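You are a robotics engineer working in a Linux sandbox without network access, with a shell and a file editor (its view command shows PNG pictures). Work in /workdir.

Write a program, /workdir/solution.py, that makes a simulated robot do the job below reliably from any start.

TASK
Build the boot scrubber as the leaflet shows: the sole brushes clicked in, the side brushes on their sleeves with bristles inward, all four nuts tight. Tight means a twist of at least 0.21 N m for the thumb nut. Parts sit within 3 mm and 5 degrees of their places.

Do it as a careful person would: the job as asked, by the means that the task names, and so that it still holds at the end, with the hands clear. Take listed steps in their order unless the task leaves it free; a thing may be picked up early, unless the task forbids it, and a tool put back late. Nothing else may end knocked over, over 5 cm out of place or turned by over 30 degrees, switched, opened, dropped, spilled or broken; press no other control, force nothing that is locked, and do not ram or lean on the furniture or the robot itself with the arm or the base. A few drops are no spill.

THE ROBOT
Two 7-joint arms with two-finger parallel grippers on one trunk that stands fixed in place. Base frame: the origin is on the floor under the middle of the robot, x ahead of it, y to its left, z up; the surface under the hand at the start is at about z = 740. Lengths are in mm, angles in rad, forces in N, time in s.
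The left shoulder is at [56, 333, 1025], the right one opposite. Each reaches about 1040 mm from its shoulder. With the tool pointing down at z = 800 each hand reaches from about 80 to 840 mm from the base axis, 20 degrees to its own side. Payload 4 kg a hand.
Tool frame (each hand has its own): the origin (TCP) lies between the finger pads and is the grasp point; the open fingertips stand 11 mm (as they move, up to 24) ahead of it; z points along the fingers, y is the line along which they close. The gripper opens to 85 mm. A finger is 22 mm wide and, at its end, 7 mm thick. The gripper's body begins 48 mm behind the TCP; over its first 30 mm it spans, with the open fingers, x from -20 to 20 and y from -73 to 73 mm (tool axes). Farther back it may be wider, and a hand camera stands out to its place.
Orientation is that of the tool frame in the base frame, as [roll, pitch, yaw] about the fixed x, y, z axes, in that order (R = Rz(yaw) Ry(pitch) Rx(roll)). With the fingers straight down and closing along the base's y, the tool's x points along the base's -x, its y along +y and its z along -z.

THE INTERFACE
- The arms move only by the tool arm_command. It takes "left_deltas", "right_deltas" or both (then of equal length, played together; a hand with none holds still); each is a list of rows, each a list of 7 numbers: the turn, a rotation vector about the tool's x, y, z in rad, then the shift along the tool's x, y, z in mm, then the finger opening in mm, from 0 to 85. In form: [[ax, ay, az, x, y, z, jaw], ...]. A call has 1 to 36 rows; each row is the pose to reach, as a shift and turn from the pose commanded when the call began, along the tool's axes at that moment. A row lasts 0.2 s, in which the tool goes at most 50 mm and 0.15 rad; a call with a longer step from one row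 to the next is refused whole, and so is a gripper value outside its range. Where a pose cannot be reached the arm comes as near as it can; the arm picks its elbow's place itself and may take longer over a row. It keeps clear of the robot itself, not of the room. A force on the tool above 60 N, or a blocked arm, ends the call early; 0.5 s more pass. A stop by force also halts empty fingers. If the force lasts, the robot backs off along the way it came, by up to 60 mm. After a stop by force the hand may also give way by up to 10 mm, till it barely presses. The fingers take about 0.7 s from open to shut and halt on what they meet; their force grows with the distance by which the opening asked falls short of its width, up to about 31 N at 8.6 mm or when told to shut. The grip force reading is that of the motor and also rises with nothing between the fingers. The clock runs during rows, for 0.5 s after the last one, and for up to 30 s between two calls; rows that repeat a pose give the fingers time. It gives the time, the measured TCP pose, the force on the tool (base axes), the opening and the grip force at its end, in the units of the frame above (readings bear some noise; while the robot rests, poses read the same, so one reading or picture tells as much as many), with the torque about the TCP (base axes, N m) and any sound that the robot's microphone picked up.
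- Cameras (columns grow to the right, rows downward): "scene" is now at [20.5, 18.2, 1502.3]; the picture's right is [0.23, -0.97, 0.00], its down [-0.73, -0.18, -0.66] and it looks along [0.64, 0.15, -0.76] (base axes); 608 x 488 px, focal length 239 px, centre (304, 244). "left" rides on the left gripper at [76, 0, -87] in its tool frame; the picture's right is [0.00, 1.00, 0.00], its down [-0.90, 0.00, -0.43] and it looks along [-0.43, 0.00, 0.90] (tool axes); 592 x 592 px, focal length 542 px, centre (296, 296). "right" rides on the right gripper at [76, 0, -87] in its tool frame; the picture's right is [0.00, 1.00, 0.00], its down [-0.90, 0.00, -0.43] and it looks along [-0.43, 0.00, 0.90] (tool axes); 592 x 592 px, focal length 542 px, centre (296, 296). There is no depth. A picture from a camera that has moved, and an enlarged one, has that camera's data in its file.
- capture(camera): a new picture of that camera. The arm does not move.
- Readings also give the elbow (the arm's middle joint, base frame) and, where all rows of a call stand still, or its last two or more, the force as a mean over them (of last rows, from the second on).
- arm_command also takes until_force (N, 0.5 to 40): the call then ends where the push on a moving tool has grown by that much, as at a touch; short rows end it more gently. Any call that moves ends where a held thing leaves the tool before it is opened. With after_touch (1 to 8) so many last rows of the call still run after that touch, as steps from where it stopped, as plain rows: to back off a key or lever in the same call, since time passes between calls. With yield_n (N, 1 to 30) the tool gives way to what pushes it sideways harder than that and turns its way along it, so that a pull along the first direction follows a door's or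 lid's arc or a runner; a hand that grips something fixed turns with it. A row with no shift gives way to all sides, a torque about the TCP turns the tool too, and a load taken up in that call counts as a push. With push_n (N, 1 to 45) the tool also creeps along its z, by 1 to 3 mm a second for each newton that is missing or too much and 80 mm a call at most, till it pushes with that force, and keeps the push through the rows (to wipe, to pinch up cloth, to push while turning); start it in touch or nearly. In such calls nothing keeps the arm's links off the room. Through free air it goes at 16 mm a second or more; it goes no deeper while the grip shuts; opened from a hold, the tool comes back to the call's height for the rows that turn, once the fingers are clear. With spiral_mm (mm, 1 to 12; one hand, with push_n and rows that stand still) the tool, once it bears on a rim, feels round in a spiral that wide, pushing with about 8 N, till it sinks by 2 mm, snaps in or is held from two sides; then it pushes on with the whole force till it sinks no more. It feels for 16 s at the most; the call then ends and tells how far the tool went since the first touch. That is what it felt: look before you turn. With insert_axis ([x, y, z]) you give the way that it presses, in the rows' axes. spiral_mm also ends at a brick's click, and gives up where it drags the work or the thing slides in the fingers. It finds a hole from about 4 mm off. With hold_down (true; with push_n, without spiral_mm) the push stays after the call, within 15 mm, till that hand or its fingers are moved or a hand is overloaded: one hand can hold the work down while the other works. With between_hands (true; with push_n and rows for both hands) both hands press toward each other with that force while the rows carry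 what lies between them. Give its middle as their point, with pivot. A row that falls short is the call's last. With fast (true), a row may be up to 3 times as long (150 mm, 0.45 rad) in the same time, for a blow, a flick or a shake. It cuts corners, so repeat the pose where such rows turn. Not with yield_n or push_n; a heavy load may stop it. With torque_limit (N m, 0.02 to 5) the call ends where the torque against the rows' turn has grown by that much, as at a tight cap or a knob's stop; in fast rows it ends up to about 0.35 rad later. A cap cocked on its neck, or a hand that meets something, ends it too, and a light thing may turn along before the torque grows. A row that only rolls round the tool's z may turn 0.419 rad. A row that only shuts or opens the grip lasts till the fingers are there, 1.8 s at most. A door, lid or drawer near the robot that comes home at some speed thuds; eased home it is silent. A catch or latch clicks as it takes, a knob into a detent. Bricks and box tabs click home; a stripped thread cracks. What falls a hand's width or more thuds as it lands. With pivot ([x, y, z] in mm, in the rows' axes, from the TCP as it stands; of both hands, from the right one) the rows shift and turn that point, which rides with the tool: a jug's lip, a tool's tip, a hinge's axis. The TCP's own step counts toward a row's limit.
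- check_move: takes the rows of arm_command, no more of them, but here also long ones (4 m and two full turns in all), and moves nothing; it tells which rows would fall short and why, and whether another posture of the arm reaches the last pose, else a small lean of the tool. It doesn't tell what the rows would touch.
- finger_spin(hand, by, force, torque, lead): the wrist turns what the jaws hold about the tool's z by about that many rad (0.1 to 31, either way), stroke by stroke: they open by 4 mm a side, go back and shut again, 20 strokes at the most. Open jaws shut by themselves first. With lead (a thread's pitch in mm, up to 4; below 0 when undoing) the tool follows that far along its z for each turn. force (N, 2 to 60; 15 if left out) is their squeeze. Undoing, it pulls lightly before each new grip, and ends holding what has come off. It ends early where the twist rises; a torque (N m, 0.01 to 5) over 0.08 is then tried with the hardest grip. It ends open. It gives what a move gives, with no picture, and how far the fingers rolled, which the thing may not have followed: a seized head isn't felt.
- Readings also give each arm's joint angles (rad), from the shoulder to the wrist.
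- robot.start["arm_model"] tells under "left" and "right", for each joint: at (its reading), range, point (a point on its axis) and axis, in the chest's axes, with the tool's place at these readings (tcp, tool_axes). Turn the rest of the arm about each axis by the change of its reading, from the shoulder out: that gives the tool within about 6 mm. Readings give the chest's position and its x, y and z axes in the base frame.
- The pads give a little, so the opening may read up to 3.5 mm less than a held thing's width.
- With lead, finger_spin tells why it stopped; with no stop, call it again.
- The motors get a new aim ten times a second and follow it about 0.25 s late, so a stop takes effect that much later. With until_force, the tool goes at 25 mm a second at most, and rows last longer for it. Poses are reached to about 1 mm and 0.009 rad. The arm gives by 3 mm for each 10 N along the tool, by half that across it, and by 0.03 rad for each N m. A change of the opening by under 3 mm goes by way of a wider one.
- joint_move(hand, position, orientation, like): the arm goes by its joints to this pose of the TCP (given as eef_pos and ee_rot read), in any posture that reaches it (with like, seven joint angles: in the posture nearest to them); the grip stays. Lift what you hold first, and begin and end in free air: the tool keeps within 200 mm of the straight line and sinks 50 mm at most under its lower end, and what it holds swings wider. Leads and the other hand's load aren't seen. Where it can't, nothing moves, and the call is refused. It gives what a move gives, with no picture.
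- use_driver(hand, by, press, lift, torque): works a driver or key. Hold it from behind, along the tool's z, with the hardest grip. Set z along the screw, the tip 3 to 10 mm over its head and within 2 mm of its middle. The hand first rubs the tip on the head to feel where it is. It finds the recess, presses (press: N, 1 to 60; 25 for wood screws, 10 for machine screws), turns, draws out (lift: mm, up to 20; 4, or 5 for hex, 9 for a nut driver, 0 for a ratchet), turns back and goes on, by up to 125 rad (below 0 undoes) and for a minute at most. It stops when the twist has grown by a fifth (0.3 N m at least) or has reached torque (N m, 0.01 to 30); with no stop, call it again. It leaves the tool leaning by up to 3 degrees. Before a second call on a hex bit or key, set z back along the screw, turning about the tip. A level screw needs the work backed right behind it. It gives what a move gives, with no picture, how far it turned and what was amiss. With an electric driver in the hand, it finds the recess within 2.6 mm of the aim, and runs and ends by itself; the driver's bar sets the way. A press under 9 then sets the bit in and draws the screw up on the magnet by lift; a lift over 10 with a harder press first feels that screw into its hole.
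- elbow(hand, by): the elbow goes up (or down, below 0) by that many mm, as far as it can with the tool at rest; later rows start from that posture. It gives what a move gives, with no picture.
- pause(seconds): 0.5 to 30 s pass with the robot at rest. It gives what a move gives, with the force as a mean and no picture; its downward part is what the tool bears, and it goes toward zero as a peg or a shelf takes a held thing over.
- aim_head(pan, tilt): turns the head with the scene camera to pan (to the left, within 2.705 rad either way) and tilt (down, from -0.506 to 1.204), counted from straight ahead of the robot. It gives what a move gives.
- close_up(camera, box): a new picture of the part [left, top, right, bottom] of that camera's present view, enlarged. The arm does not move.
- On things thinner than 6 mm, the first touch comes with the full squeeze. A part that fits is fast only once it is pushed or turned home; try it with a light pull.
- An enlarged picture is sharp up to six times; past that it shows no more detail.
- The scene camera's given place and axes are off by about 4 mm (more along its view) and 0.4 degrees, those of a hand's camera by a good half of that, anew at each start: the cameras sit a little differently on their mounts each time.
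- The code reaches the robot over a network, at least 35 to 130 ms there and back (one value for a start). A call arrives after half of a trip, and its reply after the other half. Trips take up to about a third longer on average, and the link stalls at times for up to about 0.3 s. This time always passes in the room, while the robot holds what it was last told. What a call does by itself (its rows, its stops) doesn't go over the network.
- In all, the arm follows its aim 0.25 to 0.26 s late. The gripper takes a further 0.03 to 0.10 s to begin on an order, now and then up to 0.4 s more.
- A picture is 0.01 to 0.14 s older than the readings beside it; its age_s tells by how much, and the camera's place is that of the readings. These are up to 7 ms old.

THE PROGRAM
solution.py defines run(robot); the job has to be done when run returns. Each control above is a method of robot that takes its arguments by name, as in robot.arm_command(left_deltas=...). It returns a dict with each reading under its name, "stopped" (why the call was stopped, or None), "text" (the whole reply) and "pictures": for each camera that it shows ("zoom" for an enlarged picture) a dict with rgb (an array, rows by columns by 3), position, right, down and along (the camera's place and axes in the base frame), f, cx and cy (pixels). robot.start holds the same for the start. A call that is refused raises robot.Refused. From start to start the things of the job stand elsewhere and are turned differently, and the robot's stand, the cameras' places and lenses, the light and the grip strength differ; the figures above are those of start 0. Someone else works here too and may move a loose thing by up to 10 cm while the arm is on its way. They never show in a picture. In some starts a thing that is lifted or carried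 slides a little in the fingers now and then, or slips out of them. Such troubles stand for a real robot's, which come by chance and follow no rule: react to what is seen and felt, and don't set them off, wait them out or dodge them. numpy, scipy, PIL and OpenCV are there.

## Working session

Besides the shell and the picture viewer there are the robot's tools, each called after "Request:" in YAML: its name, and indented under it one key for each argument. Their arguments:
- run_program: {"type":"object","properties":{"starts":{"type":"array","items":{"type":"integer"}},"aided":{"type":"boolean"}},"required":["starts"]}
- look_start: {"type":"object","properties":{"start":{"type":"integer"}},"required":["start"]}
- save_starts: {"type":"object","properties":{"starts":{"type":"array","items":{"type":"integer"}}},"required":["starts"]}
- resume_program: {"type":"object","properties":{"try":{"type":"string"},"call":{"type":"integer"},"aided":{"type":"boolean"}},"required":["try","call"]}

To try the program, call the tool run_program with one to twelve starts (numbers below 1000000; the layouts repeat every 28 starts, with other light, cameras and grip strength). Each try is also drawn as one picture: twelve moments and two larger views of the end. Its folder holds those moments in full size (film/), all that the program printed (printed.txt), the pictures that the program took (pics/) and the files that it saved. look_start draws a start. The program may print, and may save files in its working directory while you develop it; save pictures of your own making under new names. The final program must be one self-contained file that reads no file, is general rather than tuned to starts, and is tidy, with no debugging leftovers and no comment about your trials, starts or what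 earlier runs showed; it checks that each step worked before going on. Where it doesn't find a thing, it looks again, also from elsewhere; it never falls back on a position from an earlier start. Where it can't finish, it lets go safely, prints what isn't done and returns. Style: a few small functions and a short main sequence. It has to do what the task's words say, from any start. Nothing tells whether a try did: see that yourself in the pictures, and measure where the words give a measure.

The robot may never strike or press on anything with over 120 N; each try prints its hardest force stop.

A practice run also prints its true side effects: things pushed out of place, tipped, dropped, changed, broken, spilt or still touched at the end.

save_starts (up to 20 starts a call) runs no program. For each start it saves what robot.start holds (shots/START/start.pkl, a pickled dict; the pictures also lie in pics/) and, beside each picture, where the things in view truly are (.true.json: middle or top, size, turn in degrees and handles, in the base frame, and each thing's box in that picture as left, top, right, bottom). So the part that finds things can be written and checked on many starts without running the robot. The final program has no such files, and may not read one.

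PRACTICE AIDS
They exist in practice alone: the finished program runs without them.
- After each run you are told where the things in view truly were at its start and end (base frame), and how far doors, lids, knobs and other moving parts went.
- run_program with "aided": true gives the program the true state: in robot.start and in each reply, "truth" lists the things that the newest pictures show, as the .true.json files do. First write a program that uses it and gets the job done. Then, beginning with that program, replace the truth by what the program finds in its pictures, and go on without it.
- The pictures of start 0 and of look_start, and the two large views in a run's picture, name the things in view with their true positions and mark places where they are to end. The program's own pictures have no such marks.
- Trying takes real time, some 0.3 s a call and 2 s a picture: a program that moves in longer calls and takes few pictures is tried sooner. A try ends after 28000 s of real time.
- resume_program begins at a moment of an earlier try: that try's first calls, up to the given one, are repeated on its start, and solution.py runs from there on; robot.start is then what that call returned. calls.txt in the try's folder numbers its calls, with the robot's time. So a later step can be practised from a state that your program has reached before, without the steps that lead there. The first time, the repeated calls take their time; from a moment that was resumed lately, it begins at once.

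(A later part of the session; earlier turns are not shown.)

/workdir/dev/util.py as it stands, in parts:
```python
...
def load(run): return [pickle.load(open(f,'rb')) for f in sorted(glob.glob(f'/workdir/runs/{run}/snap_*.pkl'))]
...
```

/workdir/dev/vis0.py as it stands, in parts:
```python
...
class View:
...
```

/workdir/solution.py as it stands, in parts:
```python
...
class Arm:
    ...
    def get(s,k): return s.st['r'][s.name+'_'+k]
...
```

View /workdir/pics/a.png

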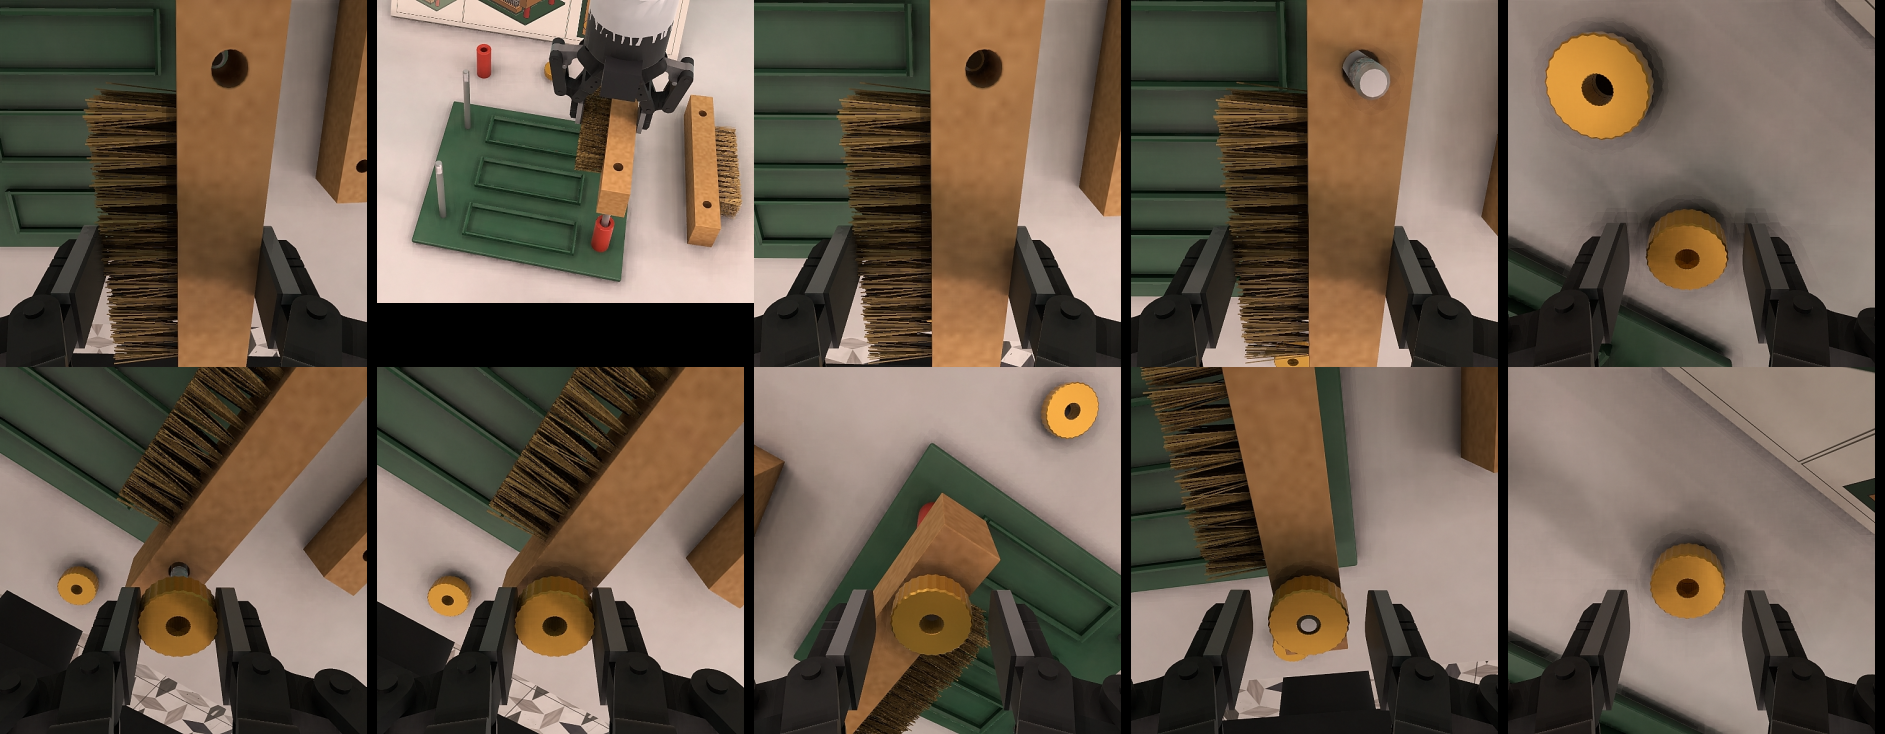

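```bash
cd /workdir
cat > dev/p1_geom.py <<'E'
import cv2
import numpy as np
from scipy.optimize import least_squares
from scipy.spatial.transform import Rotation

PI = np.pi
TABLE = 740.0
UPPER_ARM, FOREARM, HAND = 420.9, 314.4, 309.5
SHOULDERS = {"left": np.array([60.0, 330.0, 1025.0]), "right": np.array([60.0, -330.0, 1025.0])}


class Trouble(Exception):
    """A step did not work out."""


# ---------------------------------------------------------------- geometry

def frame(shift=(0, 0, 0), turn=(0, 0, 0)):
    pose = np.eye(4)
    pose[:3, :3] = cv2.Rodrigues(np.array(turn, float))[0]
    pose[:3, 3] = shift
    return pose


def flat(x, y, z, yaw=0.0):
    return frame((x, y, z), (0, 0, yaw))


def apply(pose, points):
    return np.asarray(points, float) @ pose[:3, :3].T + pose[:3, 3]


def raised(pose, height):
    return flat(0, 0, height) @ pose


def unit(vector):
    return vector / (np.linalg.norm(vector) + 1e-9)


def wrap(angle):
    return (angle + PI) % (2 * PI) - PI


def tool_pose(point, heading, lean=(0, 0)):
    """Fingers down, the camera looking toward the heading, then leaned about the tool's x and y."""
    return flat(*point, heading) @ np.diag([-1.0, 1, -1, 1]) @ frame(turn=(*lean, 0))


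def heading_and_lean(pose):
    """The inverse of tool_pose."""
    up = -pose[:3, 2]
    swing = unit(np.cross([0, 0, 1], up)) * np.arccos(np.clip(up[2], -1, 1))
    level = frame(turn=-swing) @ pose
    return np.arctan2(-level[0, 1], level[1, 1]), (level[:3, :3].T @ swing)[:2]


def fingertip(opening):
    """How far the fingertips stand ahead of the TCP."""
    return np.sqrt(57.15 ** 2 - (opening / 2 - 5.2) ** 2) - 32.6
E
cat > dev/p3_arm.py <<'E'


# ---------------------------------------------------------------- arms

class Arm:
    def __init__(self, robot, side):
        self.robot, self.side = robot, side
        self.sign = 1 if side == "left" else -1
        self.shoulder = SHOULDERS[side]
        self.reply = robot.start
        self.jaw = 85.0
        self.heard = []
        self.mount = np.linalg.inv(self.pose) @ camera_pose(robot.start["pictures"][side])

    def read(self, name):
        return self.reply[f"{self.side}_{name}"]

    @property
    def pose(self):
        return frame(self.read("eef_pos"), Rotation.from_euler("xyz", self.read("ee_rot")).as_rotvec())

    def call(self, control, **arguments):
        self.reply = getattr(self.robot, control)(**arguments)
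        self.heard += [line for line in self.reply["text"].splitlines() if line.startswith("heard")]
        return self.reply["stopped"]

    def play(self, rows, **options):
        rows = [[*map(float, row), float(self.jaw)] for row in rows]
        return self.call("arm_command", **{f"{self.side}_deltas": rows}, **options)

    def grip(self, opening):
        self.jaw = opening
        self.play([np.zeros(6)])
        return self.read("width")

    def posture(self, pose):
        """Shoulder-to-wrist distance, the arm's bearing, and the wrist's bend and roll with the elbow up."""
        to_wrist = apply(pose, (0, 0, -HAND)) - self.shoulder
        span, along = np.linalg.norm(to_wrist), unit(to_wrist)
        run = min((UPPER_ARM ** 2 - FOREARM ** 2 + span ** 2) / (2 * span), UPPER_ARM)
        elbow = run * along + np.sqrt(UPPER_ARM ** 2 - run ** 2) * unit([0, 0, 1] - along[2] * along)
        forearm = unit(to_wrist - elbow) @ pose[:3, :3]
        return span, np.arctan2(along[1], along[0]), np.arccos(forearm[2]), np.arctan2(-forearm[1], forearm[0])

    def reaches(self, pose):
        span, _, bend, roll = self.posture(pose)
        return 270 < span < 722 and 0.4 < bend < 1.95 and abs(roll) < 2.85

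    def path(self, target, step):
        """Poses along a straight line to the target, turning the way that the last joint allows."""
        start = self.pose
        (heading0, lean0), (heading1, lean1) = heading_and_lean(start), heading_and_lean(target)
        _, bearing, _, roll = self.posture(target)
        expected = bearing - self.posture(start)[1] + roll + self.sign * self.read("joint angles")[6]
        turn = expected + wrap(heading1 - heading0 - expected)
        shift = target[:3, 3] - start[:3, 3]
        count = int(max(np.linalg.norm(shift) / step, np.hypot(turn, np.linalg.norm(lean1 - lean0)) / 0.13)) + 1
        return [tool_pose(start[:3, 3] + t * shift, heading0 + t * turn, lean0 + t * (lean1 - lean0))
                for t in np.arange(1, count + 1) / count]

    def move(self, target, step=40.0, **options):
        """Returns why the move was stopped, or None."""
        poses, base = self.path(target, step), self.pose
        for first in range(0, len(poses), 36):
            deltas = [np.linalg.inv(base) @ pose for pose in poses[first:first + 36]]
            if self.play([[*cv2.Rodrigues(d[:3, :3])[0].ravel(), *d[:3, 3]] for d in deltas], **options):
                return self.reply["stopped"]
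            base = base @ deltas[-1]
        return None

    def rest(self):
        self.call("pause", seconds=0.5)

    def look(self):
        self.rest()
        return View(self.robot.capture(camera=self.side)["pictures"][self.side], self.pose @ self.mount)
E
cat > dev/c1.py <<'E'
import pickle
def camera_pose(picture):
    pose = np.eye(4)
    pose[:3] = np.column_stack([picture[k] for k in ("right", "down", "along", "position")])
    return pose
N=[0]
def save(tag,pic,r,arm=None,**k):
    N[0]+=1
    pickle.dump(dict(tag=tag,pic=pic,truth=r.get('truth'),cam=arm.side if arm else 'scene',tool=arm.pose if arm else None,mount=arm.mount if arm else None,**k),open(f'snap_{N[0]:03d}_{tag}.pkl','wb'))
def run(robot):
    arms=[Arm(robot,'left'),Arm(robot,'right')]
    def park(a):
        a.rest(); a.move(tool_pose((330,a.sign*540,1100),a.sign*2.0)); print('park',a.read('eef_pos'),a.read('joint angles'))
    for a in arms: park(a)
    robot.aim_head(pan=0,tilt=0.95)
    r=robot.capture(camera='scene'); p=r['pictures']['scene']; save('scene',p,r); things={(t['name'],tuple(t['centre'])):t for t in r['truth']}
    C=np.linalg.inv(camera_pose(p))
    for y in (400,0,-400):
        d=apply(C,[[x,y+dy,z] for x,z in((290,740),(950,800)) for dy in(-290,290)]); uv=p['f']*d[:,:2]/d[:,2:]+[p['cx'],p['cy']]
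        bx=[*uv.min(0).clip(0),*np.minimum(uv.max(0),[608,488])]
        r=robot.close_up(camera='scene',box=[int(b) for b in bx]); save('zoom',r['pictures']['zoom'],r); print(bx,r['text'])
    things=list(things.values())
    plate=[t for t in things if 'plate' in t['name']][0]
    def shot(a,tag,**k):
        a.rest(); r=robot.capture(camera=a.side); save(tag,r['pictures'][a.side],r,a,**k)
    def aim(a,pt,dist,heads,px=-0.15):
        best=None
        for h in heads:
            for pitch in np.radians([0,12,25,38,50,-12,-25]):
                for roll in np.radians([0,15,-15,30,-30]):
                    T=tool_pose((0,0,0),h,(roll,pitch)); T[:3,3]=np.array(pt)-apply(T@a.mount,(0,px*dist,dist))
                    c=abs(pitch-0.1)+abs(roll)*1.5+abs(h-heads[0])
                    if a.reaches(T) and T[2,3]>905 and (T[0,3]<pt[0]+20) and (best is None or c<best[0]): best=(c,T)
        return None if best is None else best[1]
    for a in arms:
        c=np.array([*plate['centre'][:2],749]); b=np.arctan2(*(c-a.shoulder)[1::-1])
        for u,dist in ((-2.3,380),(-0.8,290),(0.8,380),(2.3,290)):
            T=aim(a,c,dist,[b+PI+u+d for d in (0,.3,-.3)])
            if T is None: print('no view'); continue
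            s=a.move(T); shot(a,'cal'); print('cal',s,(a.pose-T)[:3,3].round(1),np.round(a.posture(T),2),a.read('joint angles'))
        for t in things:
            if (('sleeve' in t['name'] or 'sole' in t['name']) if a.sign>0 else ('nut' in t['name'] or 'side' in t['name'])):
                c=np.array(t['centre']); b=np.arctan2(*(c-a.shoulder)[1::-1])
                hs=[np.radians(t['yaw']),np.radians(t['yaw'])+PI] if 'brush' in t['name'] else [b+PI+np.random.uniform(-2.5,2.5),b+PI]
                T=aim(a,c,250,hs,-0.05)
                if T is None or T[0,3]>730: continue
                s=a.move(T); shot(a,'part',target=t); print('part',s,(a.pose-T)[:3,3].round(1),np.round(a.posture(T),2),a.read('joint angles'))
        park(a)
E
cat dev/p1_geom.py dev/p3_arm.py dev/c1.py > solution.py; cd dev; cat > t.py <<'E'
exec(open('../solution.py').read())
class Rb: pass
for k in range(28):
    r=Rb(); r.start=pickle.load(open(f'../shots/{k}/start.pkl','rb'))
    if k<4: print([(np.round(a.posture(a.pose),2),a.read('joint angles')[5:]) for a in (Arm(r,'left'),Arm(r,'right'))])
    print(Arm(r,'left').read('joint angles')[5:],Arm(r,'right').read('joint angles')[5:],end=' ')
a=Arm(r,'left'); print(a.posture(tool_pose((500,72,1000),4.71)),'expect q7 -2.107 q6 1.307')
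T=tool_pose((1,2,3),2.,(.2,-.5)); print(heading_and_lean(T))
E
python3 t.py
```

```text
[(array([ 5.0476e+02,  1.0000e-02,  1.3400e+00, -3.1300e+00]), [1.518, 2.534]), (array([544.32,   0.75,   1.35,  -2.39]), [1.351, 2.349])]
[1.518, 2.534] [1.351, 2.349] [(array([ 5.4121e+02, -4.1000e-01,  1.4200e+00,  2.7300e+00]), [1.477, 2.398]), (array([ 5.5225e+02,  2.0000e-01,  1.3800e+00, -2.9400e+00]), [1.482, 2.503])]
[1.477, 2.398] [1.482, 2.503] [(array([ 5.8982e+02, -4.4000e-01,  1.3000e+00,  2.7100e+00]), [1.339, 2.473]), (array([ 5.169e+02,  6.000e-02,  1.340e+00, -3.080e+00]), [1.545, 2.423])]
[1.339, 2.473] [1.545, 2.423] [(array([ 5.7166e+02, -3.1000e-01,  1.3600e+00,  2.8400e+00]), [1.417, 2.527]), (array([ 5.719e+02,  3.200e-01,  1.350e+00, -2.820e+00]), [1.405, 2.51])]
[1.417, 2.527] [1.405, 2.51] [1.616, 2.182] [1.417, 2.513] [1.312, -2.749] [1.342, 2.438] [1.333, -2.798] [1.421, 2.442] [1.351, 2.834] [1.414, 2.428] [1.374, 2.541] [1.443, 2.48] [1.564, -2.655] [1.616, 2.452] [1.66, 2.34] [1.4, 2.435] [1.388, 2.655] [1.548, 2.471] [1.443, 2.573] [1.421, 2.505] [1.531, -2.445] [1.428, 2.438] [1.262, 2.499] [1.426, 2.517] [1.723, 2.541] [1.428, 2.464] [1.326, 2.505] [1.428, 2.456] [1.738, 2.337] [1.607, 2.499] [1.578, 2.494] [1.415, 2.58] [1.414, 2.761] [1.592, 2.424] [1.672, 2.386] [1.332, 2.463] [1.871, 2.244] [1.611, 2.499] [1.342, 2.639] [1.541, 2.414] [1.435, 2.426] [1.405, 2.457] [1.237, 2.719] [1.436, 2.525] [1.335, -2.4] [1.367, 2.461] [1.251, 2.632] [1.419, 2.471] [1.368, -2.51] [1.41, 2.372] (np.float64(584.0413084705567), np.float64(-0.5303324180577993), np.float64(1.306252437090782), np.float64(-2.098739764468006)) expect q7 -2.107 q6 1.307
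(np.float64(2.0), array([ 0.2, -0.5]))
```

```bash
cd /workdir; sed -i 's/expected = bearing - self.posture(start)\[1\] + roll + self.sign/expected = bearing - self.posture(start)[1] - roll + self.sign/' dev/p3_arm.py; cat dev/p1_geom.py dev/p3_arm.py dev/c1.py > solution.py
```

```text
(no output)
```

Request:
run_program:
  starts: [4,7,13,17,20,26]
  aided: true

```text
start 4: the program ran to its end; ended at 90 s after 58 calls; force stops 0; side effects: none; picture: runs/008_start4/film.png
truly, at the start (base frame, mm): scrubber plate middle [688.0, 15.0, 799.0], turned -116.0 degrees; side brush middle [562.0, -215.0, 762.0], turned -19.0 degrees; side brush middle [578.0, -434.0, 762.0], turned -165.0 degrees; spacer sleeve middle [619.0, 453.0, 765.0], turned 81.0 degrees; spacer sleeve middle [708.0, 265.0, 765.0], turned -127.0 degrees; spacer sleeve middle [753.0, 218.0, 765.0], turned 3.0 degrees; spacer sleeve middle [547.0, 459.0, 765.0], turned -68.0 degrees; sole brush middle [617.0, 233.0, 762.0], turned 174.0 degrees; sole brush middle [908.0, 209.0, 762.0], turned -171.0 degrees; sole brush middle [491.0, -19.0, 762.0], turned 101.0 degrees; thumb nut middle [868.0, -288.0, 748.0], turned -55.0 degrees; thumb nut middle [787.0, -262.0, 748.0], turned -13.0 degrees; thumb nut middle [753.0, -511.0, 748.0], turned -133.0 degrees; thumb nut middle [729.0, -371.0, 748.0], turned 67.0 degrees
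truly, at the end (base frame, mm): scrubber plate middle [688.0, 15.0, 799.0], turned -116.0 degrees; side brush middle [562.0, -215.0, 762.0], turned -19.0 degrees; side brush middle [578.0, -434.0, 762.0], turned -165.0 degrees; spacer sleeve middle [619.0, 453.0, 765.0], turned 81.0 degrees; spacer sleeve middle [708.0, 265.0, 765.0], turned -127.0 degrees; spacer sleeve middle [753.0, 218.0, 765.0], turned 3.0 degrees; spacer sleeve middle [547.0, 459.0, 765.0], turned -68.0 degrees; sole brush middle [617.0, 233.0, 762.0], turned 174.0 degrees; sole brush middle [908.0, 209.0, 762.0], turned -171.0 degrees; sole brush middle [491.0, -19.0, 762.0], turned 101.0 degrees; thumb nut middle [868.0, -288.0, 748.0], turned -55.0 degrees; thumb nut middle [787.0, -262.0, 748.0], turned -13.0 degrees; thumb nut middle [753.0, -511.0, 748.0], turned -133.0 degrees; thumb nut middle [729.0, -371.0, 748.0], turned 67.0 degrees
float64(275.152618315563), np.float64(325.06351418584626)] 2.68 times; it has an f, cx and cy of its own
[np.float64(196.4205589166026), np.float64(152.6859776372022), np.float64(411.0057484397525), np.float64(324.8173311992479)] 2.83 times; it has an f, cx and cy of its own
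[np.float64(331.91135251525316), np.float64(152.57601209916544), np.float64(558.8099718786378), np.float64(324.5714003880307)] 2.68 times; it has an f, cx and cy of its own
cal None [-55.6 109.8  14.9] [ 6.7578e+02 -6.6000e-01  1.4400e+00  2.0900e+00] [3.058, -0.956, 1.576, 1.239, 1.147, 1.808, 1.274]
cal None [-130.1   46.1   89.2] [ 6.7597e+02 -3.6000e-01  1.3000e+00  9.4000e-01] [3.061, -0.963, 1.581, 1.218, 1.141, 1.81, 1.265]
cal None [-116.1   83.3   -1.3] [ 7.1454e+02 -5.6000e-01  1.6100e+00 -8.8000e-01] [3.063, -0.963, 1.588, 1.211, 1.141, 1.812, 1.251]
cal None [-123.3   29.2   93.2] [ 6.6737e+02 -3.3000e-01  1.2800e+00 -2.1200e+00] [3.058, -0.962, 1.59, 1.211, 1.14, 1.805, 1.227]
part None [-0.4 -0.4  0.7] [ 6.0094e+02  2.5000e-01  1.1700e+00 -1.7100e+00] [2.477, -0.831, 2.384, 1.262, 0.559, 1.26, -2.053]
part None [ 1.3  0.3 -2.2] [ 6.9524e+02 -1.2000e-01  1.4700e+00  6.1000e-01] [2.953, -1.182, 1.967, 0.693, 1.03, 1.637, 0.281]
part None [-3.5  2.7  2.2] [5.4438e+02 2.2000e-01 1.0500e+00 1.2900e+00] [2.224, -0.997, 1.763, 1.531, 0.986, 1.429, 0.559]
part None [ 3.2 -3.4 -1.9] [ 5.248e+02 -1.800e-01  7.900e-01 -9.000e-02] [2.683, -0.833, 2.04, 1.588, 0.934, 1.058, -0.756]
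part None [31.8 69.3  2.3] [601.19  -0.7    1.17   0.68] [3.058, -1.131, 1.649, 1.398, 1.134, 1.52, -0.246]
park [327.6, 537.6, 1098.8] [1.445, -0.768, 1.141, 1.649, 0.707, 1.805, 0.895]
cal None [-2.3  0.9 -2.1] [6.8816e+02 3.1000e-01 1.4900e+00 2.1000e+00] [0.414, 0.822, 0.298, 0.744, -0.407, 1.513, -2.009]
cal None [1.5 0.7 1.7] [6.8849e+02 6.1000e-01 1.3500e+00 9.3000e-01] [0.677, 0.946, 0.236, 0.716, -0.037, 1.353, -0.843]
cal None [-1.2 -0.8  0.2] [ 6.4764e+02  2.3000e-01  1.2400e+00 -1.1700e+00] [0.054, 0.742, -0.4, 1.002, -0.098, 1.185, 1.005]
cal None [-1.   0.5  0.1] [ 6.8148e+02  6.3000e-01  1.3300e+00 -2.1300e+00] [0.52, 0.941, -0.332, 0.777, 0.454, 1.358, 2.025]
part None [ 1.5 -1.6  0.5] [ 5.3379e+02  2.5000e-01  1.0300e+00 -2.5600e+00] [-0.026, 0.623, -0.44, 1.522, 0.291, 1.059, 2.327]
part None [-1.1  0.8 -0.4] [ 5.7885e+02 -1.8000e-01  1.1200e+00 -4.4000e-01] [-0.059, 0.679, 0.223, 1.354, -0.155, 1.129, 0.562]
park [330.3, -539.9, 1100.7] [-0.496, 0.065, 0.187, 1.616, -0.014, 1.459, 1.827]

start 7: the program ran to its end; ended at 107 s after 64 calls; force stops 0; side effects: none; picture: runs/008_start7/film.png
truly, at the start (base frame, mm): scrubber plate middle [498.0, -30.0, 799.0], turned -90.0 degrees; side brush middle [406.0, -201.0, 762.0], turned 178.0 degrees; side brush middle [457.0, -305.0, 762.0], turned -168.0 degrees; spacer sleeve middle [576.0, 156.0, 765.0], turned -107.0 degrees; spacer sleeve middle [624.0, 223.0, 765.0], turned 121.0 degrees; spacer sleeve middle [320.0, 31.0, 765.0], turned 158.0 degrees; spacer sleeve middle [328.0, 314.0, 765.0], turned -48.0 degrees; sole brush middle [466.0, 507.0, 762.0], turned -72.0 degrees; sole brush middle [325.0, 165.0, 762.0], turned -87.0 degrees; sole brush middle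 [690.0, 344.0, 762.0], turned 71.0 degrees; thumb nut middle [708.0, -75.0, 748.0], turned -15.0 degrees; thumb nut middle [660.0, -251.0, 748.0], turned 139.0 degrees; thumb nut middle [595.0, -277.0, 748.0], turned 146.0 degrees; thumb nut middle [375.0, -414.0, 748.0], turned -64.0 degrees
truly, at the end (base frame, mm): scrubber plate middle [498.0, -30.0, 799.0], turned -90.0 degrees; side brush middle [406.0, -201.0, 762.0], turned 178.0 degrees; side brush middle [457.0, -305.0, 762.0], turned -168.0 degrees; spacer sleeve middle [576.0, 156.0, 765.0], turned -107.0 degrees; spacer sleeve middle [624.0, 223.0, 765.0], turned 121.0 degrees; spacer sleeve middle [320.0, 31.0, 765.0], turned 158.0 degrees; spacer sleeve middle [328.0, 314.0, 765.0], turned -48.0 degrees; sole brush middle [466.0, 507.0, 762.0], turned -72.0 degrees; sole brush middle [325.0, 165.0, 762.0], turned -87.0 degrees; sole brush middle [690.0, 344.0, 762.0], turned 71.0 degrees; thumb nut middle [708.0, -75.0, 748.0], turned -15.0 degrees; thumb nut middle [660.0, -251.0, 748.0], turned 139.0 degrees; thumb nut middle [595.0, -277.0, 748.0], turned 146.0 degrees; thumb nut middle [375.0, -414.0, 748.0], turned -64.0 degrees
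es; it has an f, cx and cy of its own
[np.float64(188.84985615887518), np.float64(144.98799626035265), np.float64(419.7267178525907), np.float64(330.3102060599641)] 2.62 times; it has an f, cx and cy of its own
[np.float64(335.0966480518122), np.float64(145.12053277786762), np.float64(579.1749926794903), np.float64(330.6060876618656)] 2.49 times; it has an f, cx and cy of its own
cal None [-2.1 -0.3 -2.4] [626.65  -0.74   1.45   2.25] [0.464, 0.639, -0.553, 1.11, 0.318, 1.473, 2.037]
cal None [-0.1 -0.3  0.9] [616.49  -0.7    1.27   0.79] [0.606, 0.721, -0.19, 1.154, 0.129, 1.283, 0.703]
cal None [ 0.5  0.5 -0.5] [596.52  -0.81   1.25  -0.97] [0.941, 0.499, 0.22, 1.278, 0.063, 1.232, -0.883]
cal None [-0.3 -0.3  0.7] [604.74  -0.67   1.24  -2.29] [0.937, 0.703, 0.513, 1.239, -0.339, 1.281, -2.046]
part None [-0.1 -0.1  0.5] [ 5.6607e+02 -3.6000e-01  1.1000e+00  2.1600e+00] [0.063, 0.709, -0.524, 1.386, 0.365, 1.145, 1.887]
part None [ 0.1  0.1 -0.4] [ 6.223e+02 -1.700e-01  1.220e+00 -5.700e-01] [0.274, 0.785, 0.222, 1.136, -0.164, 1.241, -0.461]
part None [ 1.7 -1.1 -2.3] [432.86  -0.81   0.87  -2.  ] [1.1, 0.37, 0.386, 1.923, -0.171, 0.876, -1.826]
part None [-0.4 -0.6 -0.6] [ 3.2312e+02 -1.3000e-01  7.7000e-01  1.9700e+00] [0.133, 0.098, 0.009, 2.278, -0.005, 0.768, 1.977]
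part None [-0.5  1.3  1.7] [ 4.8462e+02  4.6000e-01  9.4000e-01 -1.4300e+00] [0.145, 0.604, 0.939, 1.744, -0.545, 1.079, -0.906]
part None [-0.9  0.1  1.6] [356.02  -0.5    0.78  -2.12] [1.339, 0.26, 1.018, 2.197, -0.297, 0.824, -1.756]
part None [ 0.7 -0.3 -4.2] [ 6.5103e+02 -1.0000e-02  1.3000e+00  1.8900e+00] [0.01, 0.871, 0.01, 0.972, -0.007, 1.302, 1.897]
park [331.3, 544.3, 1099.0] [-0.408, 0.077, 0.291, 1.611, -0.024, 1.461, 1.845]
cal None [ 1.1  3.5 -4.2] [5.9585e+02 5.5000e-01 1.3900e+00 2.2500e+00] [0.635, 0.501, 0.143, 1.262, -0.066, 1.391, -2.194]
cal None [-1.7 -1.   0.3] [583.23   0.59   1.2    0.78] [0.471, 0.627, -0.194, 1.328, 0.117, 1.197, -0.869]
cal None [ 0.1 -0.4 -0.2] [640.27   0.65   1.48  -0.75] [0.389, 0.675, -0.552, 1.033, 0.335, 1.508, 0.534]
cal None [ 0.2  0.2 -0.7] [572.11   0.62   1.17  -2.28] [0.15, 0.77, -0.904, 1.349, 0.604, 1.309, 1.84]
part None [-0.9  0.5 -0.2] [354.05   0.45   0.58   0.62] [0.276, 0.209, -0.192, 2.173, 0.243, 0.593, -0.682]
part None [-0.7 -1.9 -0.6] [ 3.7411e+02  3.0000e-02  5.8000e-01 -2.4000e-01] [-0.456, 0.304, -0.588, 2.098, 0.269, 0.593, -0.101]
park [331.4, -540.8, 1101.1] [-1.587, 0.18, -1.089, 1.583, 0.157, 1.47, 1.637]

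start 13: the program ran to its end; ended at 111 s after 61 calls; force stops 0; side effects: none; picture: runs/008_start13/film.png
truly, at the start (base frame, mm): scrubber plate middle [487.0, 53.0, 799.0], turned -92.0 degrees; side brush middle [492.0, -150.0, 762.0], turned 171.0 degrees; side brush middle [519.0, -352.0, 762.0], turned 70.0 degrees; spacer sleeve middle [456.0, 395.0, 765.0], turned -101.0 degrees; spacer sleeve middle [483.0, 525.0, 750.0], turned 177.0 degrees; spacer sleeve middle [701.0, 364.0, 765.0], turned 141.0 degrees; spacer sleeve middle [381.0, 523.0, 765.0], turned 53.0 degrees; sole brush middle [467.0, 293.0, 762.0], turned -117.0 degrees; sole brush middle [664.0, 301.0, 762.0], turned -174.0 degrees; sole brush middle [693.0, 110.0, 762.0], turned -54.0 degrees; thumb nut middle [729.0, -205.0, 748.0], turned -38.0 degrees; thumb nut middle [740.0, -126.0, 748.0], turned 39.0 degrees; thumb nut middle [734.0, -63.0, 748.0], turned -60.0 degrees; thumb nut middle [646.0, -117.0, 748.0], turned -23.0 degrees; leaflet middle [907.0, 92.0, 873.0], turned -94.0 degrees
truly, at the end (base frame, mm): scrubber plate middle [487.0, 53.0, 799.0], turned -92.0 degrees; side brush middle [492.0, -150.0, 762.0], turned 171.0 degrees; side brush middle [519.0, -352.0, 762.0], turned 70.0 degrees; spacer sleeve middle [456.0, 395.0, 765.0], turned -101.0 degrees; spacer sleeve middle [483.0, 525.0, 750.0], turned 177.0 degrees; spacer sleeve middle [701.0, 364.0, 765.0], turned 141.0 degrees; spacer sleeve middle [381.0, 523.0, 765.0], turned 53.0 degrees; sole brush middle [467.0, 293.0, 762.0], turned -117.0 degrees; sole brush middle [664.0, 301.0, 762.0], turned -174.0 degrees; sole brush middle [693.0, 110.0, 762.0], turned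 -54.0 degrees; thumb nut middle [729.0, -205.0, 748.0], turned -38.0 degrees; thumb nut middle [740.0, -126.0, 748.0], turned 39.0 degrees; thumb nut middle [734.0, -63.0, 748.0], turned -60.0 degrees; thumb nut middle [646.0, -117.0, 748.0], turned -23.0 degrees
loat64(93.10822816724979), np.float64(168.7773219051349), np.float64(280.6285723970164), np.float64(310.80373242971126)] 3.25 times; it has an f, cx and cy of its own
[np.float64(215.37207150930394), np.float64(168.7933608582632), np.float64(392.69395484580133), np.float64(310.839599128329)] 3.44 times; it has an f, cx and cy of its own
[np.float64(327.51183792455384), np.float64(168.8094018349801), np.float64(515.0120280200287), np.float64(310.8754723198217)] 3.23 times; it has an f, cx and cy of its own
cal None [2.7 0.7 1.2] [577.38  -0.63   1.35   2.24] [0.588, 0.447, -0.061, 1.333, 0.028, 1.367, 2.22]
cal None [-0.4 -0.6 -0.9] [563.49  -0.59   1.15   0.79] [0.773, 0.579, 0.309, 1.428, -0.187, 1.159, 0.937]
cal None [-0.6  1.1 -0.7] [547.73  -0.71   1.18  -1.  ] [1.222, 0.421, 0.773, 1.506, -0.164, 1.171, -0.689]
cal None [ 1.8 -0.6  0.4] [550.71  -0.56   1.13  -2.28] [1.131, 0.714, 1.026, 1.478, -0.614, 1.302, -1.772]
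part None [-0.8  0.  -0.4] [4.3345e+02 1.2000e-01 8.7000e-01 2.2200e+00] [-0.005, 0.354, 0.164, 1.918, -0.082, 0.874, 2.314]
part None [-0.3  0.9 -0.3] [ 6.7467e+02  8.0000e-02  1.3800e+00 -1.3300e+00] [0.216, 1.03, 0.922, 0.853, -0.752, 1.518, -0.984]
part None [-0.4 -0.9 -0.2] [417.95   0.6    0.85  -1.71] [0.293, 0.604, 1.321, 1.997, -0.67, 1.08, -0.976]
part None [ 0.3  0.8 -0.7] [ 4.5791e+02 -4.0000e-02  9.0000e-01 -1.1400e+00] [0.716, 0.569, 1.004, 1.847, -0.555, 1.038, -0.59]
part None [ 0.5 -0.2  2.5] [ 5.6289e+02 -7.0000e-02  8.7000e-01 -2.0000e-01] [0.44, 0.714, 0.663, 1.426, -0.503, 0.953, 0.204]
part None [ 1.7  1.  -0.6] [ 6.8006e+02 -3.2000e-01  1.4000e+00 -2.5200e+00] [0.62, 1.073, 1.009, 0.806, -0.838, 1.564, -2.159]
park [328.3, 539.6, 1099.2] [0.052, 0.059, 0.785, 1.642, -0.051, 1.454, 1.881]
cal None [-1.1 -0.5 -5.2] [633.47   0.68   1.46   2.25] [0.789, 0.602, 0.215, 1.096, -0.119, 1.459, -2.166]
cal None [-1.4  1.4  0.5] [624.1    0.72   1.29   0.79] [0.661, 0.735, -0.124, 1.117, 0.086, 1.297, -0.848]
cal None [0.2 0.1 0.7] [676.78   0.78   1.58  -0.76] [0.607, 0.777, -0.459, 0.812, 0.319, 1.597, 0.602]
cal None [ 0.7 -0.6  1.1] [610.05   0.74   1.25  -2.29] [0.374, 0.82, -0.796, 1.173, 0.564, 1.365, 1.918]
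part None [-0.8 -1.1 -0.3] [447.55   0.49   0.72   0.78] [0.536, 0.403, 0.068, 1.864, 0.143, 0.712, -0.733]
part None [0.7 1.3 1.1] [ 4.9286e+02 -9.0000e-02  9.6000e-01  1.8300e+00] [0.243, 0.513, 0.492, 1.705, -0.278, 0.993, -1.573]
park [328.7, -540.9, 1097.7] [-0.463, 0.063, 0.229, 1.628, -0.019, 1.449, 1.834]

start 17: the program ran to its end; ended at 91 s after 61 calls; force stops 0; side effects: none; picture: runs/008_start17/film.png
truly, at the start (base frame, mm): scrubber plate middle [548.0, 20.0, 799.0], turned -90.0 degrees; side brush middle [526.0, -193.0, 762.0], turned -169.0 degrees; side brush middle [546.0, -305.0, 762.0], turned 177.0 degrees; spacer sleeve middle [393.0, 44.0, 765.0], turned 146.0 degrees; spacer sleeve middle [554.0, 521.0, 765.0], turned -107.0 degrees; spacer sleeve middle [711.0, 349.0, 765.0], turned -143.0 degrees; spacer sleeve middle [515.0, 557.0, 765.0], turned 79.0 degrees; sole brush middle [462.0, 241.0, 762.0], turned 36.0 degrees; sole brush middle [660.0, 259.0, 762.0], turned -15.0 degrees; sole brush middle [833.0, 372.0, 762.0], turned 168.0 degrees; thumb nut middle [470.0, -441.0, 748.0], turned -45.0 degrees; thumb nut middle [677.0, -431.0, 748.0], turned -10.0 degrees; thumb nut middle [547.0, -442.0, 748.0], turned 73.0 degrees; thumb nut middle [551.0, -387.0, 748.0], turned -141.0 degrees
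truly, at the end (base frame, mm): scrubber plate middle [548.0, 20.0, 799.0], turned -90.0 degrees; side brush middle [526.0, -193.0, 762.0], turned -169.0 degrees; side brush middle [546.0, -305.0, 762.0], turned 177.0 degrees; spacer sleeve middle [393.0, 44.0, 765.0], turned 146.0 degrees; spacer sleeve middle [554.0, 521.0, 765.0], turned -107.0 degrees; spacer sleeve middle [711.0, 349.0, 765.0], turned -143.0 degrees; spacer sleeve middle [515.0, 557.0, 765.0], turned 79.0 degrees; sole brush middle [462.0, 241.0, 762.0], turned 36.0 degrees; sole brush middle [660.0, 259.0, 762.0], turned -15.0 degrees; sole brush middle [833.0, 372.0, 762.0], turned 168.0 degrees; thumb nut middle [470.0, -441.0, 748.0], turned -45.0 degrees; thumb nut middle [677.0, -431.0, 748.0], turned -10.0 degrees; thumb nut middle [547.0, -442.0, 748.0], turned 73.0 degrees; thumb nut middle [551.0, -387.0, 748.0], turned -141.0 degrees
cx and cy of its own
[np.float64(209.6078229556232), np.float64(164.138022175795), np.float64(398.2076206184694), np.float64(315.2617403226104)] 3.22 times; it has an f, cx and cy of its own
[np.float64(328.74410226682744), np.float64(164.09256009086033), np.float64(528.1995245459918), np.float64(315.15999745211275)] 3.04 times; it has an f, cx and cy of its own
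cal None [-14.1  44.2   5.2] [ 6.3623e+02 -6.1000e-01  1.4700e+00  2.2500e+00] [3.06, -0.894, 1.655, 1.239, 0.901, 1.712, 1.541]
cal None [-45.3  42.6  84. ] [ 6.2693e+02 -5.8000e-01  1.2900e+00  7.9000e-01] [3.061, -0.897, 1.679, 1.243, 0.895, 1.682, 1.417]
cal None [-5.8 10.5 -1.8] [606.11  -0.69   1.27  -0.96] [3.06, -0.909, 1.595, 1.332, 1.051, 1.588, -0.867]
cal None [-25.3  -4.5  86. ] [ 6.1507e+02 -5.5000e-01  1.2600e+00 -2.2900e+00] [3.061, -0.92, 1.581, 1.332, 1.068, 1.602, -0.901]
part None [11.6  0.9 12.6] [ 4.9731e+02 -7.3000e-01  9.7000e-01  3.1000e-01] [3.061, -1.021, 1.597, 1.681, 1.035, 1.471, -0.609]
part None [ 2.4 -2.5  1.5] [5.0246e+02 4.5000e-01 8.0000e-01 6.9000e-01] [1.939, -1.147, 1.506, 1.682, 1.216, 1.384, -0.356]
part None [-0.2  1.1 -1.7] [ 6.9653e+02  4.0000e-02  1.4700e+00 -5.3000e-01] [2.784, -1.218, 1.838, 0.684, 1.15, 1.686, -0.876]
part None [ 1.4 -0.   0.5] [5.576e+02 4.300e-01 1.080e+00 7.400e-01] [2.039, -1.164, 1.564, 1.464, 1.168, 1.614, -0.075]
part None [-1.2  1.2  0.2] [ 4.4079e+02 -2.6000e-01  8.8000e-01  2.2600e+00] [2.564, -1.241, 1.293, 1.915, 1.164, 1.705, 1.1]
part None [-0.1 -0.2  0.2] [ 6.5277e+02 -1.2000e-01  1.3100e+00  1.4000e-01] [2.812, -1.189, 1.747, 0.99, 1.154, 1.641, -0.377]
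park [329.4, 540.5, 1098.8] [1.553, -0.908, 1.019, 1.641, 0.808, 1.944, 0.738]
cal None [-0.6  0.7  1.3] [6.5648e+02 5.8000e-01 1.5200e+00 2.2500e+00] [0.791, 0.691, 0.489, 0.953, -0.304, 1.557, -2.077]
cal None [ 0.8 -0.1  0.2] [6.475e+02 6.100e-01 1.350e+00 7.900e-01] [0.675, 0.791, 0.164, 1.004, -0.124, 1.354, -0.712]
cal None [-0.4  0.1 -0.5] [ 7.0137e+02  6.6000e-01  1.6800e+00 -7.6000e-01] [0.618, 0.852, -0.155, 0.613, 0.12, 1.684, 0.716]
cal None [ 0.2 -0.7  0.5] [637.19   0.64   1.32  -2.29] [0.428, 0.81, -0.469, 1.044, 0.346, 1.358, 2.084]
part None [-0.8  0.1 -0.8] [5.4044e+02 2.8000e-01 1.0400e+00 9.0000e-02] [0.393, 0.588, 0.187, 1.52, -0.122, 1.042, 0.016]
part None [ 0.1 -0.1 -0.7] [5.4128e+02 5.0000e-02 1.0400e+00 1.0000e-01] [0.215, 0.599, 0.278, 1.511, -0.178, 1.056, 0.058]
park [328.7, -538.1, 1101.1] [-0.599, 0.065, 0.073, 1.614, -0.009, 1.463, 1.81]

start 20: the program ran to its end; ended at 103 s after 61 calls; force stops 0; side effects: none; picture: runs/008_start20/film.png
truly, at the start (base frame, mm): scrubber plate middle [527.0, -45.0, 799.0], turned -3.0 degrees; side brush middle [507.0, -331.0, 762.0], turned 7.0 degrees; side brush middle [514.0, -500.0, 762.0], turned 76.0 degrees; spacer sleeve middle [591.0, 307.0, 773.0], turned -98.0 degrees; spacer sleeve middle [709.0, 102.0, 765.0], turned -174.0 degrees; spacer sleeve middle [458.0, 402.0, 765.0], turned -118.0 degrees; spacer sleeve middle [520.0, 307.0, 773.0], turned -6.0 degrees; sole brush middle [474.0, 186.0, 762.0], turned 126.0 degrees; sole brush middle [746.0, 233.0, 762.0], turned -82.0 degrees; sole brush middle [699.0, 411.0, 762.0], turned 157.0 degrees; thumb nut middle [846.0, -387.0, 748.0], turned 25.0 degrees; thumb nut middle [758.0, -98.0, 748.0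], turned 96.0 degrees; thumb nut middle [707.0, -154.0, 748.0], turned 114.0 degrees; thumb nut middle [747.0, -340.0, 748.0], turned -45.0 degrees; leaflet middle [912.0, -33.0, 873.0], turned -83.0 degrees
truly, at the end (base frame, mm): scrubber plate middle [527.0, -45.0, 799.0], turned -3.0 degrees; side brush middle [507.0, -331.0, 762.0], turned 7.0 degrees; side brush middle [514.0, -500.0, 762.0], turned 76.0 degrees; spacer sleeve middle [591.0, 307.0, 773.0], turned -98.0 degrees; spacer sleeve middle [709.0, 102.0, 765.0], turned -174.0 degrees; spacer sleeve middle [458.0, 402.0, 765.0], turned -118.0 degrees; spacer sleeve middle [520.0, 307.0, 773.0], turned -6.0 degrees; sole brush middle [474.0, 186.0, 762.0], turned 126.0 degrees; sole brush middle [746.0, 233.0, 762.0], turned -82.0 degrees; sole brush middle [699.0, 411.0, 762.0], turned 157.0 degrees; thumb nut middle [846.0, -387.0, 748.0], turned 25.0 degrees; thumb nut middle [758.0, -98.0, 748.0], turned 96.0 degrees; thumb nut middle [707.0, -154.0, 748.0], turned 114.0 degrees; thumb nut middle [747.0, -340.0, 748.0], turned -45.0 degrees
t64(308.8509093344761)] 3.32 times; it has an f, cx and cy of its own
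[np.float64(217.57849064203177), np.float64(170.3296625144638), np.float64(390.5175335106895), np.float64(308.9208372590934)] 3.51 times; it has an f, cx and cy of its own
[np.float64(326.983308519574), np.float64(170.3609737237657), np.float64(509.8386525538616), np.float64(308.9907904612857)] 3.32 times; it has an f, cx and cy of its own
cal None [-4.1  3.  -2.3] [655.16  -0.72   1.52   2.25] [1.077, 0.744, 0.836, 0.99, -0.524, 1.607, 2.569]
cal None [ 2.1 -2.4 -1.1] [646.7   -0.69   1.35   0.79] [1.091, 0.951, 1.058, 1.014, -0.789, 1.538, 1.223]
cal None [-0.1  0.3 -0.6] [623.14  -0.79   1.3   -0.95] [1.379, 0.92, 1.52, 1.168, -0.89, 1.569, -0.284]
cal None [ 0.8 -0.3  1.6] [634.    -0.66   1.31  -2.29] [1.176, 1.124, 1.55, 1.091, -1.155, 1.754, -1.674]
part None [-0.4 -0.  -4.1] [ 5.8527e+02 -3.0000e-02  1.1500e+00 -4.8000e-01] [0.564, 0.887, 1.122, 1.356, -0.798, 1.377, 0.096]
part None [-1. -1. -0.] [ 7.1832e+02 -3.7000e-01  1.5900e+00  1.3600e+00] [0.483, 1.134, 0.623, 0.44, -0.557, 1.644, 1.492]
part None [0.7 0.3 1.1] [ 4.6406e+02  2.0000e-01  9.2000e-01 -5.3000e-01] [0.593, 0.733, 1.316, 1.827, -0.766, 1.21, 0.234]
part None [-2.7  2.4  1.1] [ 5.1139e+02 -1.0000e-02  1.0100e+00 -1.0600e+00] [0.749, 0.855, 1.372, 1.66, -0.853, 1.363, -0.291]
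part None [ 1.7 -1.3 -2.5] [ 4.9338e+02 -3.6000e-01  9.6000e-01  5.8000e-01] [0.93, 0.621, 0.902, 1.714, -0.553, 1.08, 1.098]
part None [-0.1  1.9  2.2] [6.8871e+02 1.1000e-01 1.4300e+00 5.1000e-01] [0.152, 1.066, 0.913, 0.744, -0.763, 1.56, 0.813]
park [332.4, 536.6, 1098.2] [0.293, 0.08, 1.038, 1.644, -0.066, 1.456, 1.89]
cal None [-2.9  0.5 -4.2] [6.0999e+02 5.0000e-01 1.4100e+00 2.2500e+00] [0.44, 0.534, -0.112, 1.208, 0.065, 1.408, -2.295]
cal None [0.4 1.3 1.9] [5.9825e+02 5.3000e-01 1.2300e+00 7.9000e-01] [0.304, 0.707, -0.442, 1.229, 0.29, 1.272, -0.99]
cal None [-0.4 -1.   0.3] [ 6.5445e+02  5.9000e-01  1.5200e+00 -7.6000e-01] [0.262, 0.777, -0.822, 0.949, 0.541, 1.593, 0.449]
cal None [-0.4  0.2 -0.1] [ 5.8721e+02  5.6000e-01  1.2000e+00 -2.2800e+00] [0.051, 0.894, -1.124, 1.283, 0.791, 1.428, 1.733]
part None [ 1.8 -1.2  0.6] [ 4.1722e+02 -3.0000e-02  6.3000e-01 -1.9000e-01] [-0.445, 0.4, -0.541, 1.948, 0.309, 0.653, -0.141]
part None [-0.9  0.6  0.2] [ 5.2261e+02 -4.0000e-01  1.0100e+00  1.4100e+00] [-0.401, 0.55, -0.002, 1.581, 0.003, 1.014, -1.419]
park [330.1, -540.5, 1101.0] [-1.098, 0.094, -0.48, 1.595, 0.045, 1.463, 1.758]

start 26: the program ran to its end; ended at 103 s after 61 calls; force stops 0; side effects: none; picture: runs/008_start26/film.png
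truly, at the start (base frame, mm): scrubber plate middle [707.0, -83.0, 799.0], turned -169.0 degrees; side brush middle [680.0, -276.0, 762.0], turned 0.0 degrees; side brush middle [536.0, -437.0, 762.0], turned 125.0 degrees; spacer sleeve middle [485.0, 22.0, 765.0], turned 21.0 degrees; spacer sleeve middle [611.0, 458.0, 765.0], turned -125.0 degrees; spacer sleeve middle [588.0, 277.0, 773.0], turned 122.0 degrees; spacer sleeve middle [481.0, 346.0, 750.0], turned -96.0 degrees; sole brush middle [551.0, 174.0, 762.0], turned -117.0 degrees; sole brush middle [509.0, -85.0, 762.0], turned 58.0 degrees; sole brush middle [679.0, 123.0, 762.0], turned 146.0 degrees; thumb nut middle [744.0, -411.0, 748.0], turned 161.0 degrees; thumb nut middle [855.0, -315.0, 748.0], turned -177.0 degrees; thumb nut middle [652.0, -397.0, 748.0], turned -2.0 degrees
truly, at the end (base frame, mm): scrubber plate middle [707.0, -83.0, 799.0], turned -169.0 degrees; side brush middle [680.0, -276.0, 762.0], turned 0.0 degrees; side brush middle [536.0, -437.0, 762.0], turned 125.0 degrees; spacer sleeve middle [485.0, 22.0, 765.0], turned 21.0 degrees; spacer sleeve middle [611.0, 458.0, 765.0], turned -125.0 degrees; spacer sleeve middle [588.0, 277.0, 773.0], turned 122.0 degrees; spacer sleeve middle [481.0, 346.0, 750.0], turned -96.0 degrees; sole brush middle [551.0, 174.0, 762.0], turned -117.0 degrees; sole brush middle [509.0, -85.0, 762.0], turned 58.0 degrees; sole brush middle [679.0, 123.0, 762.0], turned 146.0 degrees; thumb nut middle [744.0, -411.0, 748.0], turned 161.0 degrees; thumb nut middle [855.0, -440.0, 748.0], turned 73.0 degrees; thumb nut middle [855.0, -315.0, 748.0], turned -177.0 degrees; thumb nut middle [652.0, -397.0, 748.0], turned -2.0 degrees
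 its own
[np.float64(202.21225101745836), np.float64(156.9074045496506), np.float64(405.94465164974406), np.float64(320.23002865277203)] 2.98 times; it has an f, cx and cy of its own
[np.float64(331.1246338402252), np.float64(156.95046798558423), np.float64(546.5222508243471), np.float64(320.3261558438129)] 2.83 times; it has an f, cx and cy of its own
cal None [-2.  -1.3 -2.7] [ 6.9924e+02 -4.5000e-01  1.4600e+00  2.4200e+00] [0.298, 0.913, -0.555, 0.635, 0.271, 1.459, 2.251]
cal None [ 1.3 -1.2  4.2] [ 6.6834e+02 -3.4000e-01  1.1400e+00  1.1600e+00] [0.188, 0.963, -0.419, 0.845, -0.021, 1.119, 0.984]
cal None [ 1.1  0.8 -0.6] [691.89  -0.81   1.36  -1.09] [0.922, 0.878, 0.347, 0.696, 0.093, 1.344, -0.97]
cal None [-0.6  0.4 -0.4] [ 7.0087e+02 -6.9000e-01  1.3500e+00 -2.4500e+00] [0.805, 1.007, 0.429, 0.646, -0.188, 1.337, -2.306]
part None [-0.4 -0.8  0.3] [ 5.7798e+02 -6.2000e-01  1.1200e+00 -1.5000e-01] [0.527, 0.679, -0.166, 1.346, 0.113, 1.124, -0.232]
part None [ 0.8 -2.5 -0.6] [ 5.8468e+02  2.5000e-01  1.1400e+00 -2.2900e+00] [0.079, 0.74, 0.618, 1.332, -0.429, 1.206, -1.979]
part None [-1.1  2.1 -0.4] [ 4.9629e+02 -1.0000e-01  7.6000e-01 -4.0000e-02] [0.061, 0.485, -0.052, 1.684, 0.047, 0.763, -0.065]
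part None [-0.3  0.7 -0.2] [ 5.5229e+02 -2.7000e-01  1.0600e+00 -1.3700e+00] [0.419, 0.621, 0.25, 1.47, -0.159, 1.07, -1.232]
part None [0.8 0.2 1.5] [644.45  -0.78   1.28   1.35] [0.564, 0.906, -0.518, 0.99, 0.408, 1.339, 1.121]
part None [ 0.7 -1.1 -0.4] [ 6.9859e+02 -3.3000e-01  1.4800e+00  2.6000e-01] [0.276, 1.03, -0.192, 0.642, 0.162, 1.473, 0.206]
park [333.1, 542.3, 1100.2] [-0.803, 0.084, -0.154, 1.599, 0.012, 1.459, 1.794]
cal None [-2.4  0.4 -2. ] [6.6884e+02 1.7000e-01 1.4200e+00 2.0800e+00] [0.246, 0.74, 0.19, 0.89, -0.312, 1.426, -2.012]
cal None [ 0.2 -1.9  0.7] [6.6716e+02 4.8000e-01 1.2700e+00 9.5000e-01] [0.499, 0.862, 0.072, 0.883, 0.113, 1.267, -0.922]
cal None [-1.2  0.1 -0.6] [ 7.0436e+02  2.7000e-01  1.5600e+00 -8.9000e-01] [0.164, 0.892, -0.382, 0.579, 0.147, 1.557, 0.785]
cal None [ 1.4  1.4 -0.8] [ 6.5769e+02  5.0000e-01  1.2500e+00 -2.1200e+00] [0.337, 0.887, -0.415, 0.915, 0.518, 1.311, 1.958]
part None [-1.9 -1.1  0.1] [6.6985e+02 9.0000e-02 1.3600e+00 9.0000e-02] [0.091, 0.909, 0.014, 0.876, -0.007, 1.353, -0.082]
part None [ 1.6  0.3 -1. ] [ 5.3848e+02 -2.5000e-01  1.0400e+00  7.1000e-01] [-0.101, 0.593, 0.239, 1.518, -0.159, 1.051, -0.578]
park [328.6, -538.4, 1104.3] [-0.648, 0.059, 0.016, 1.611, 0.002, 1.464, 1.801]
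```

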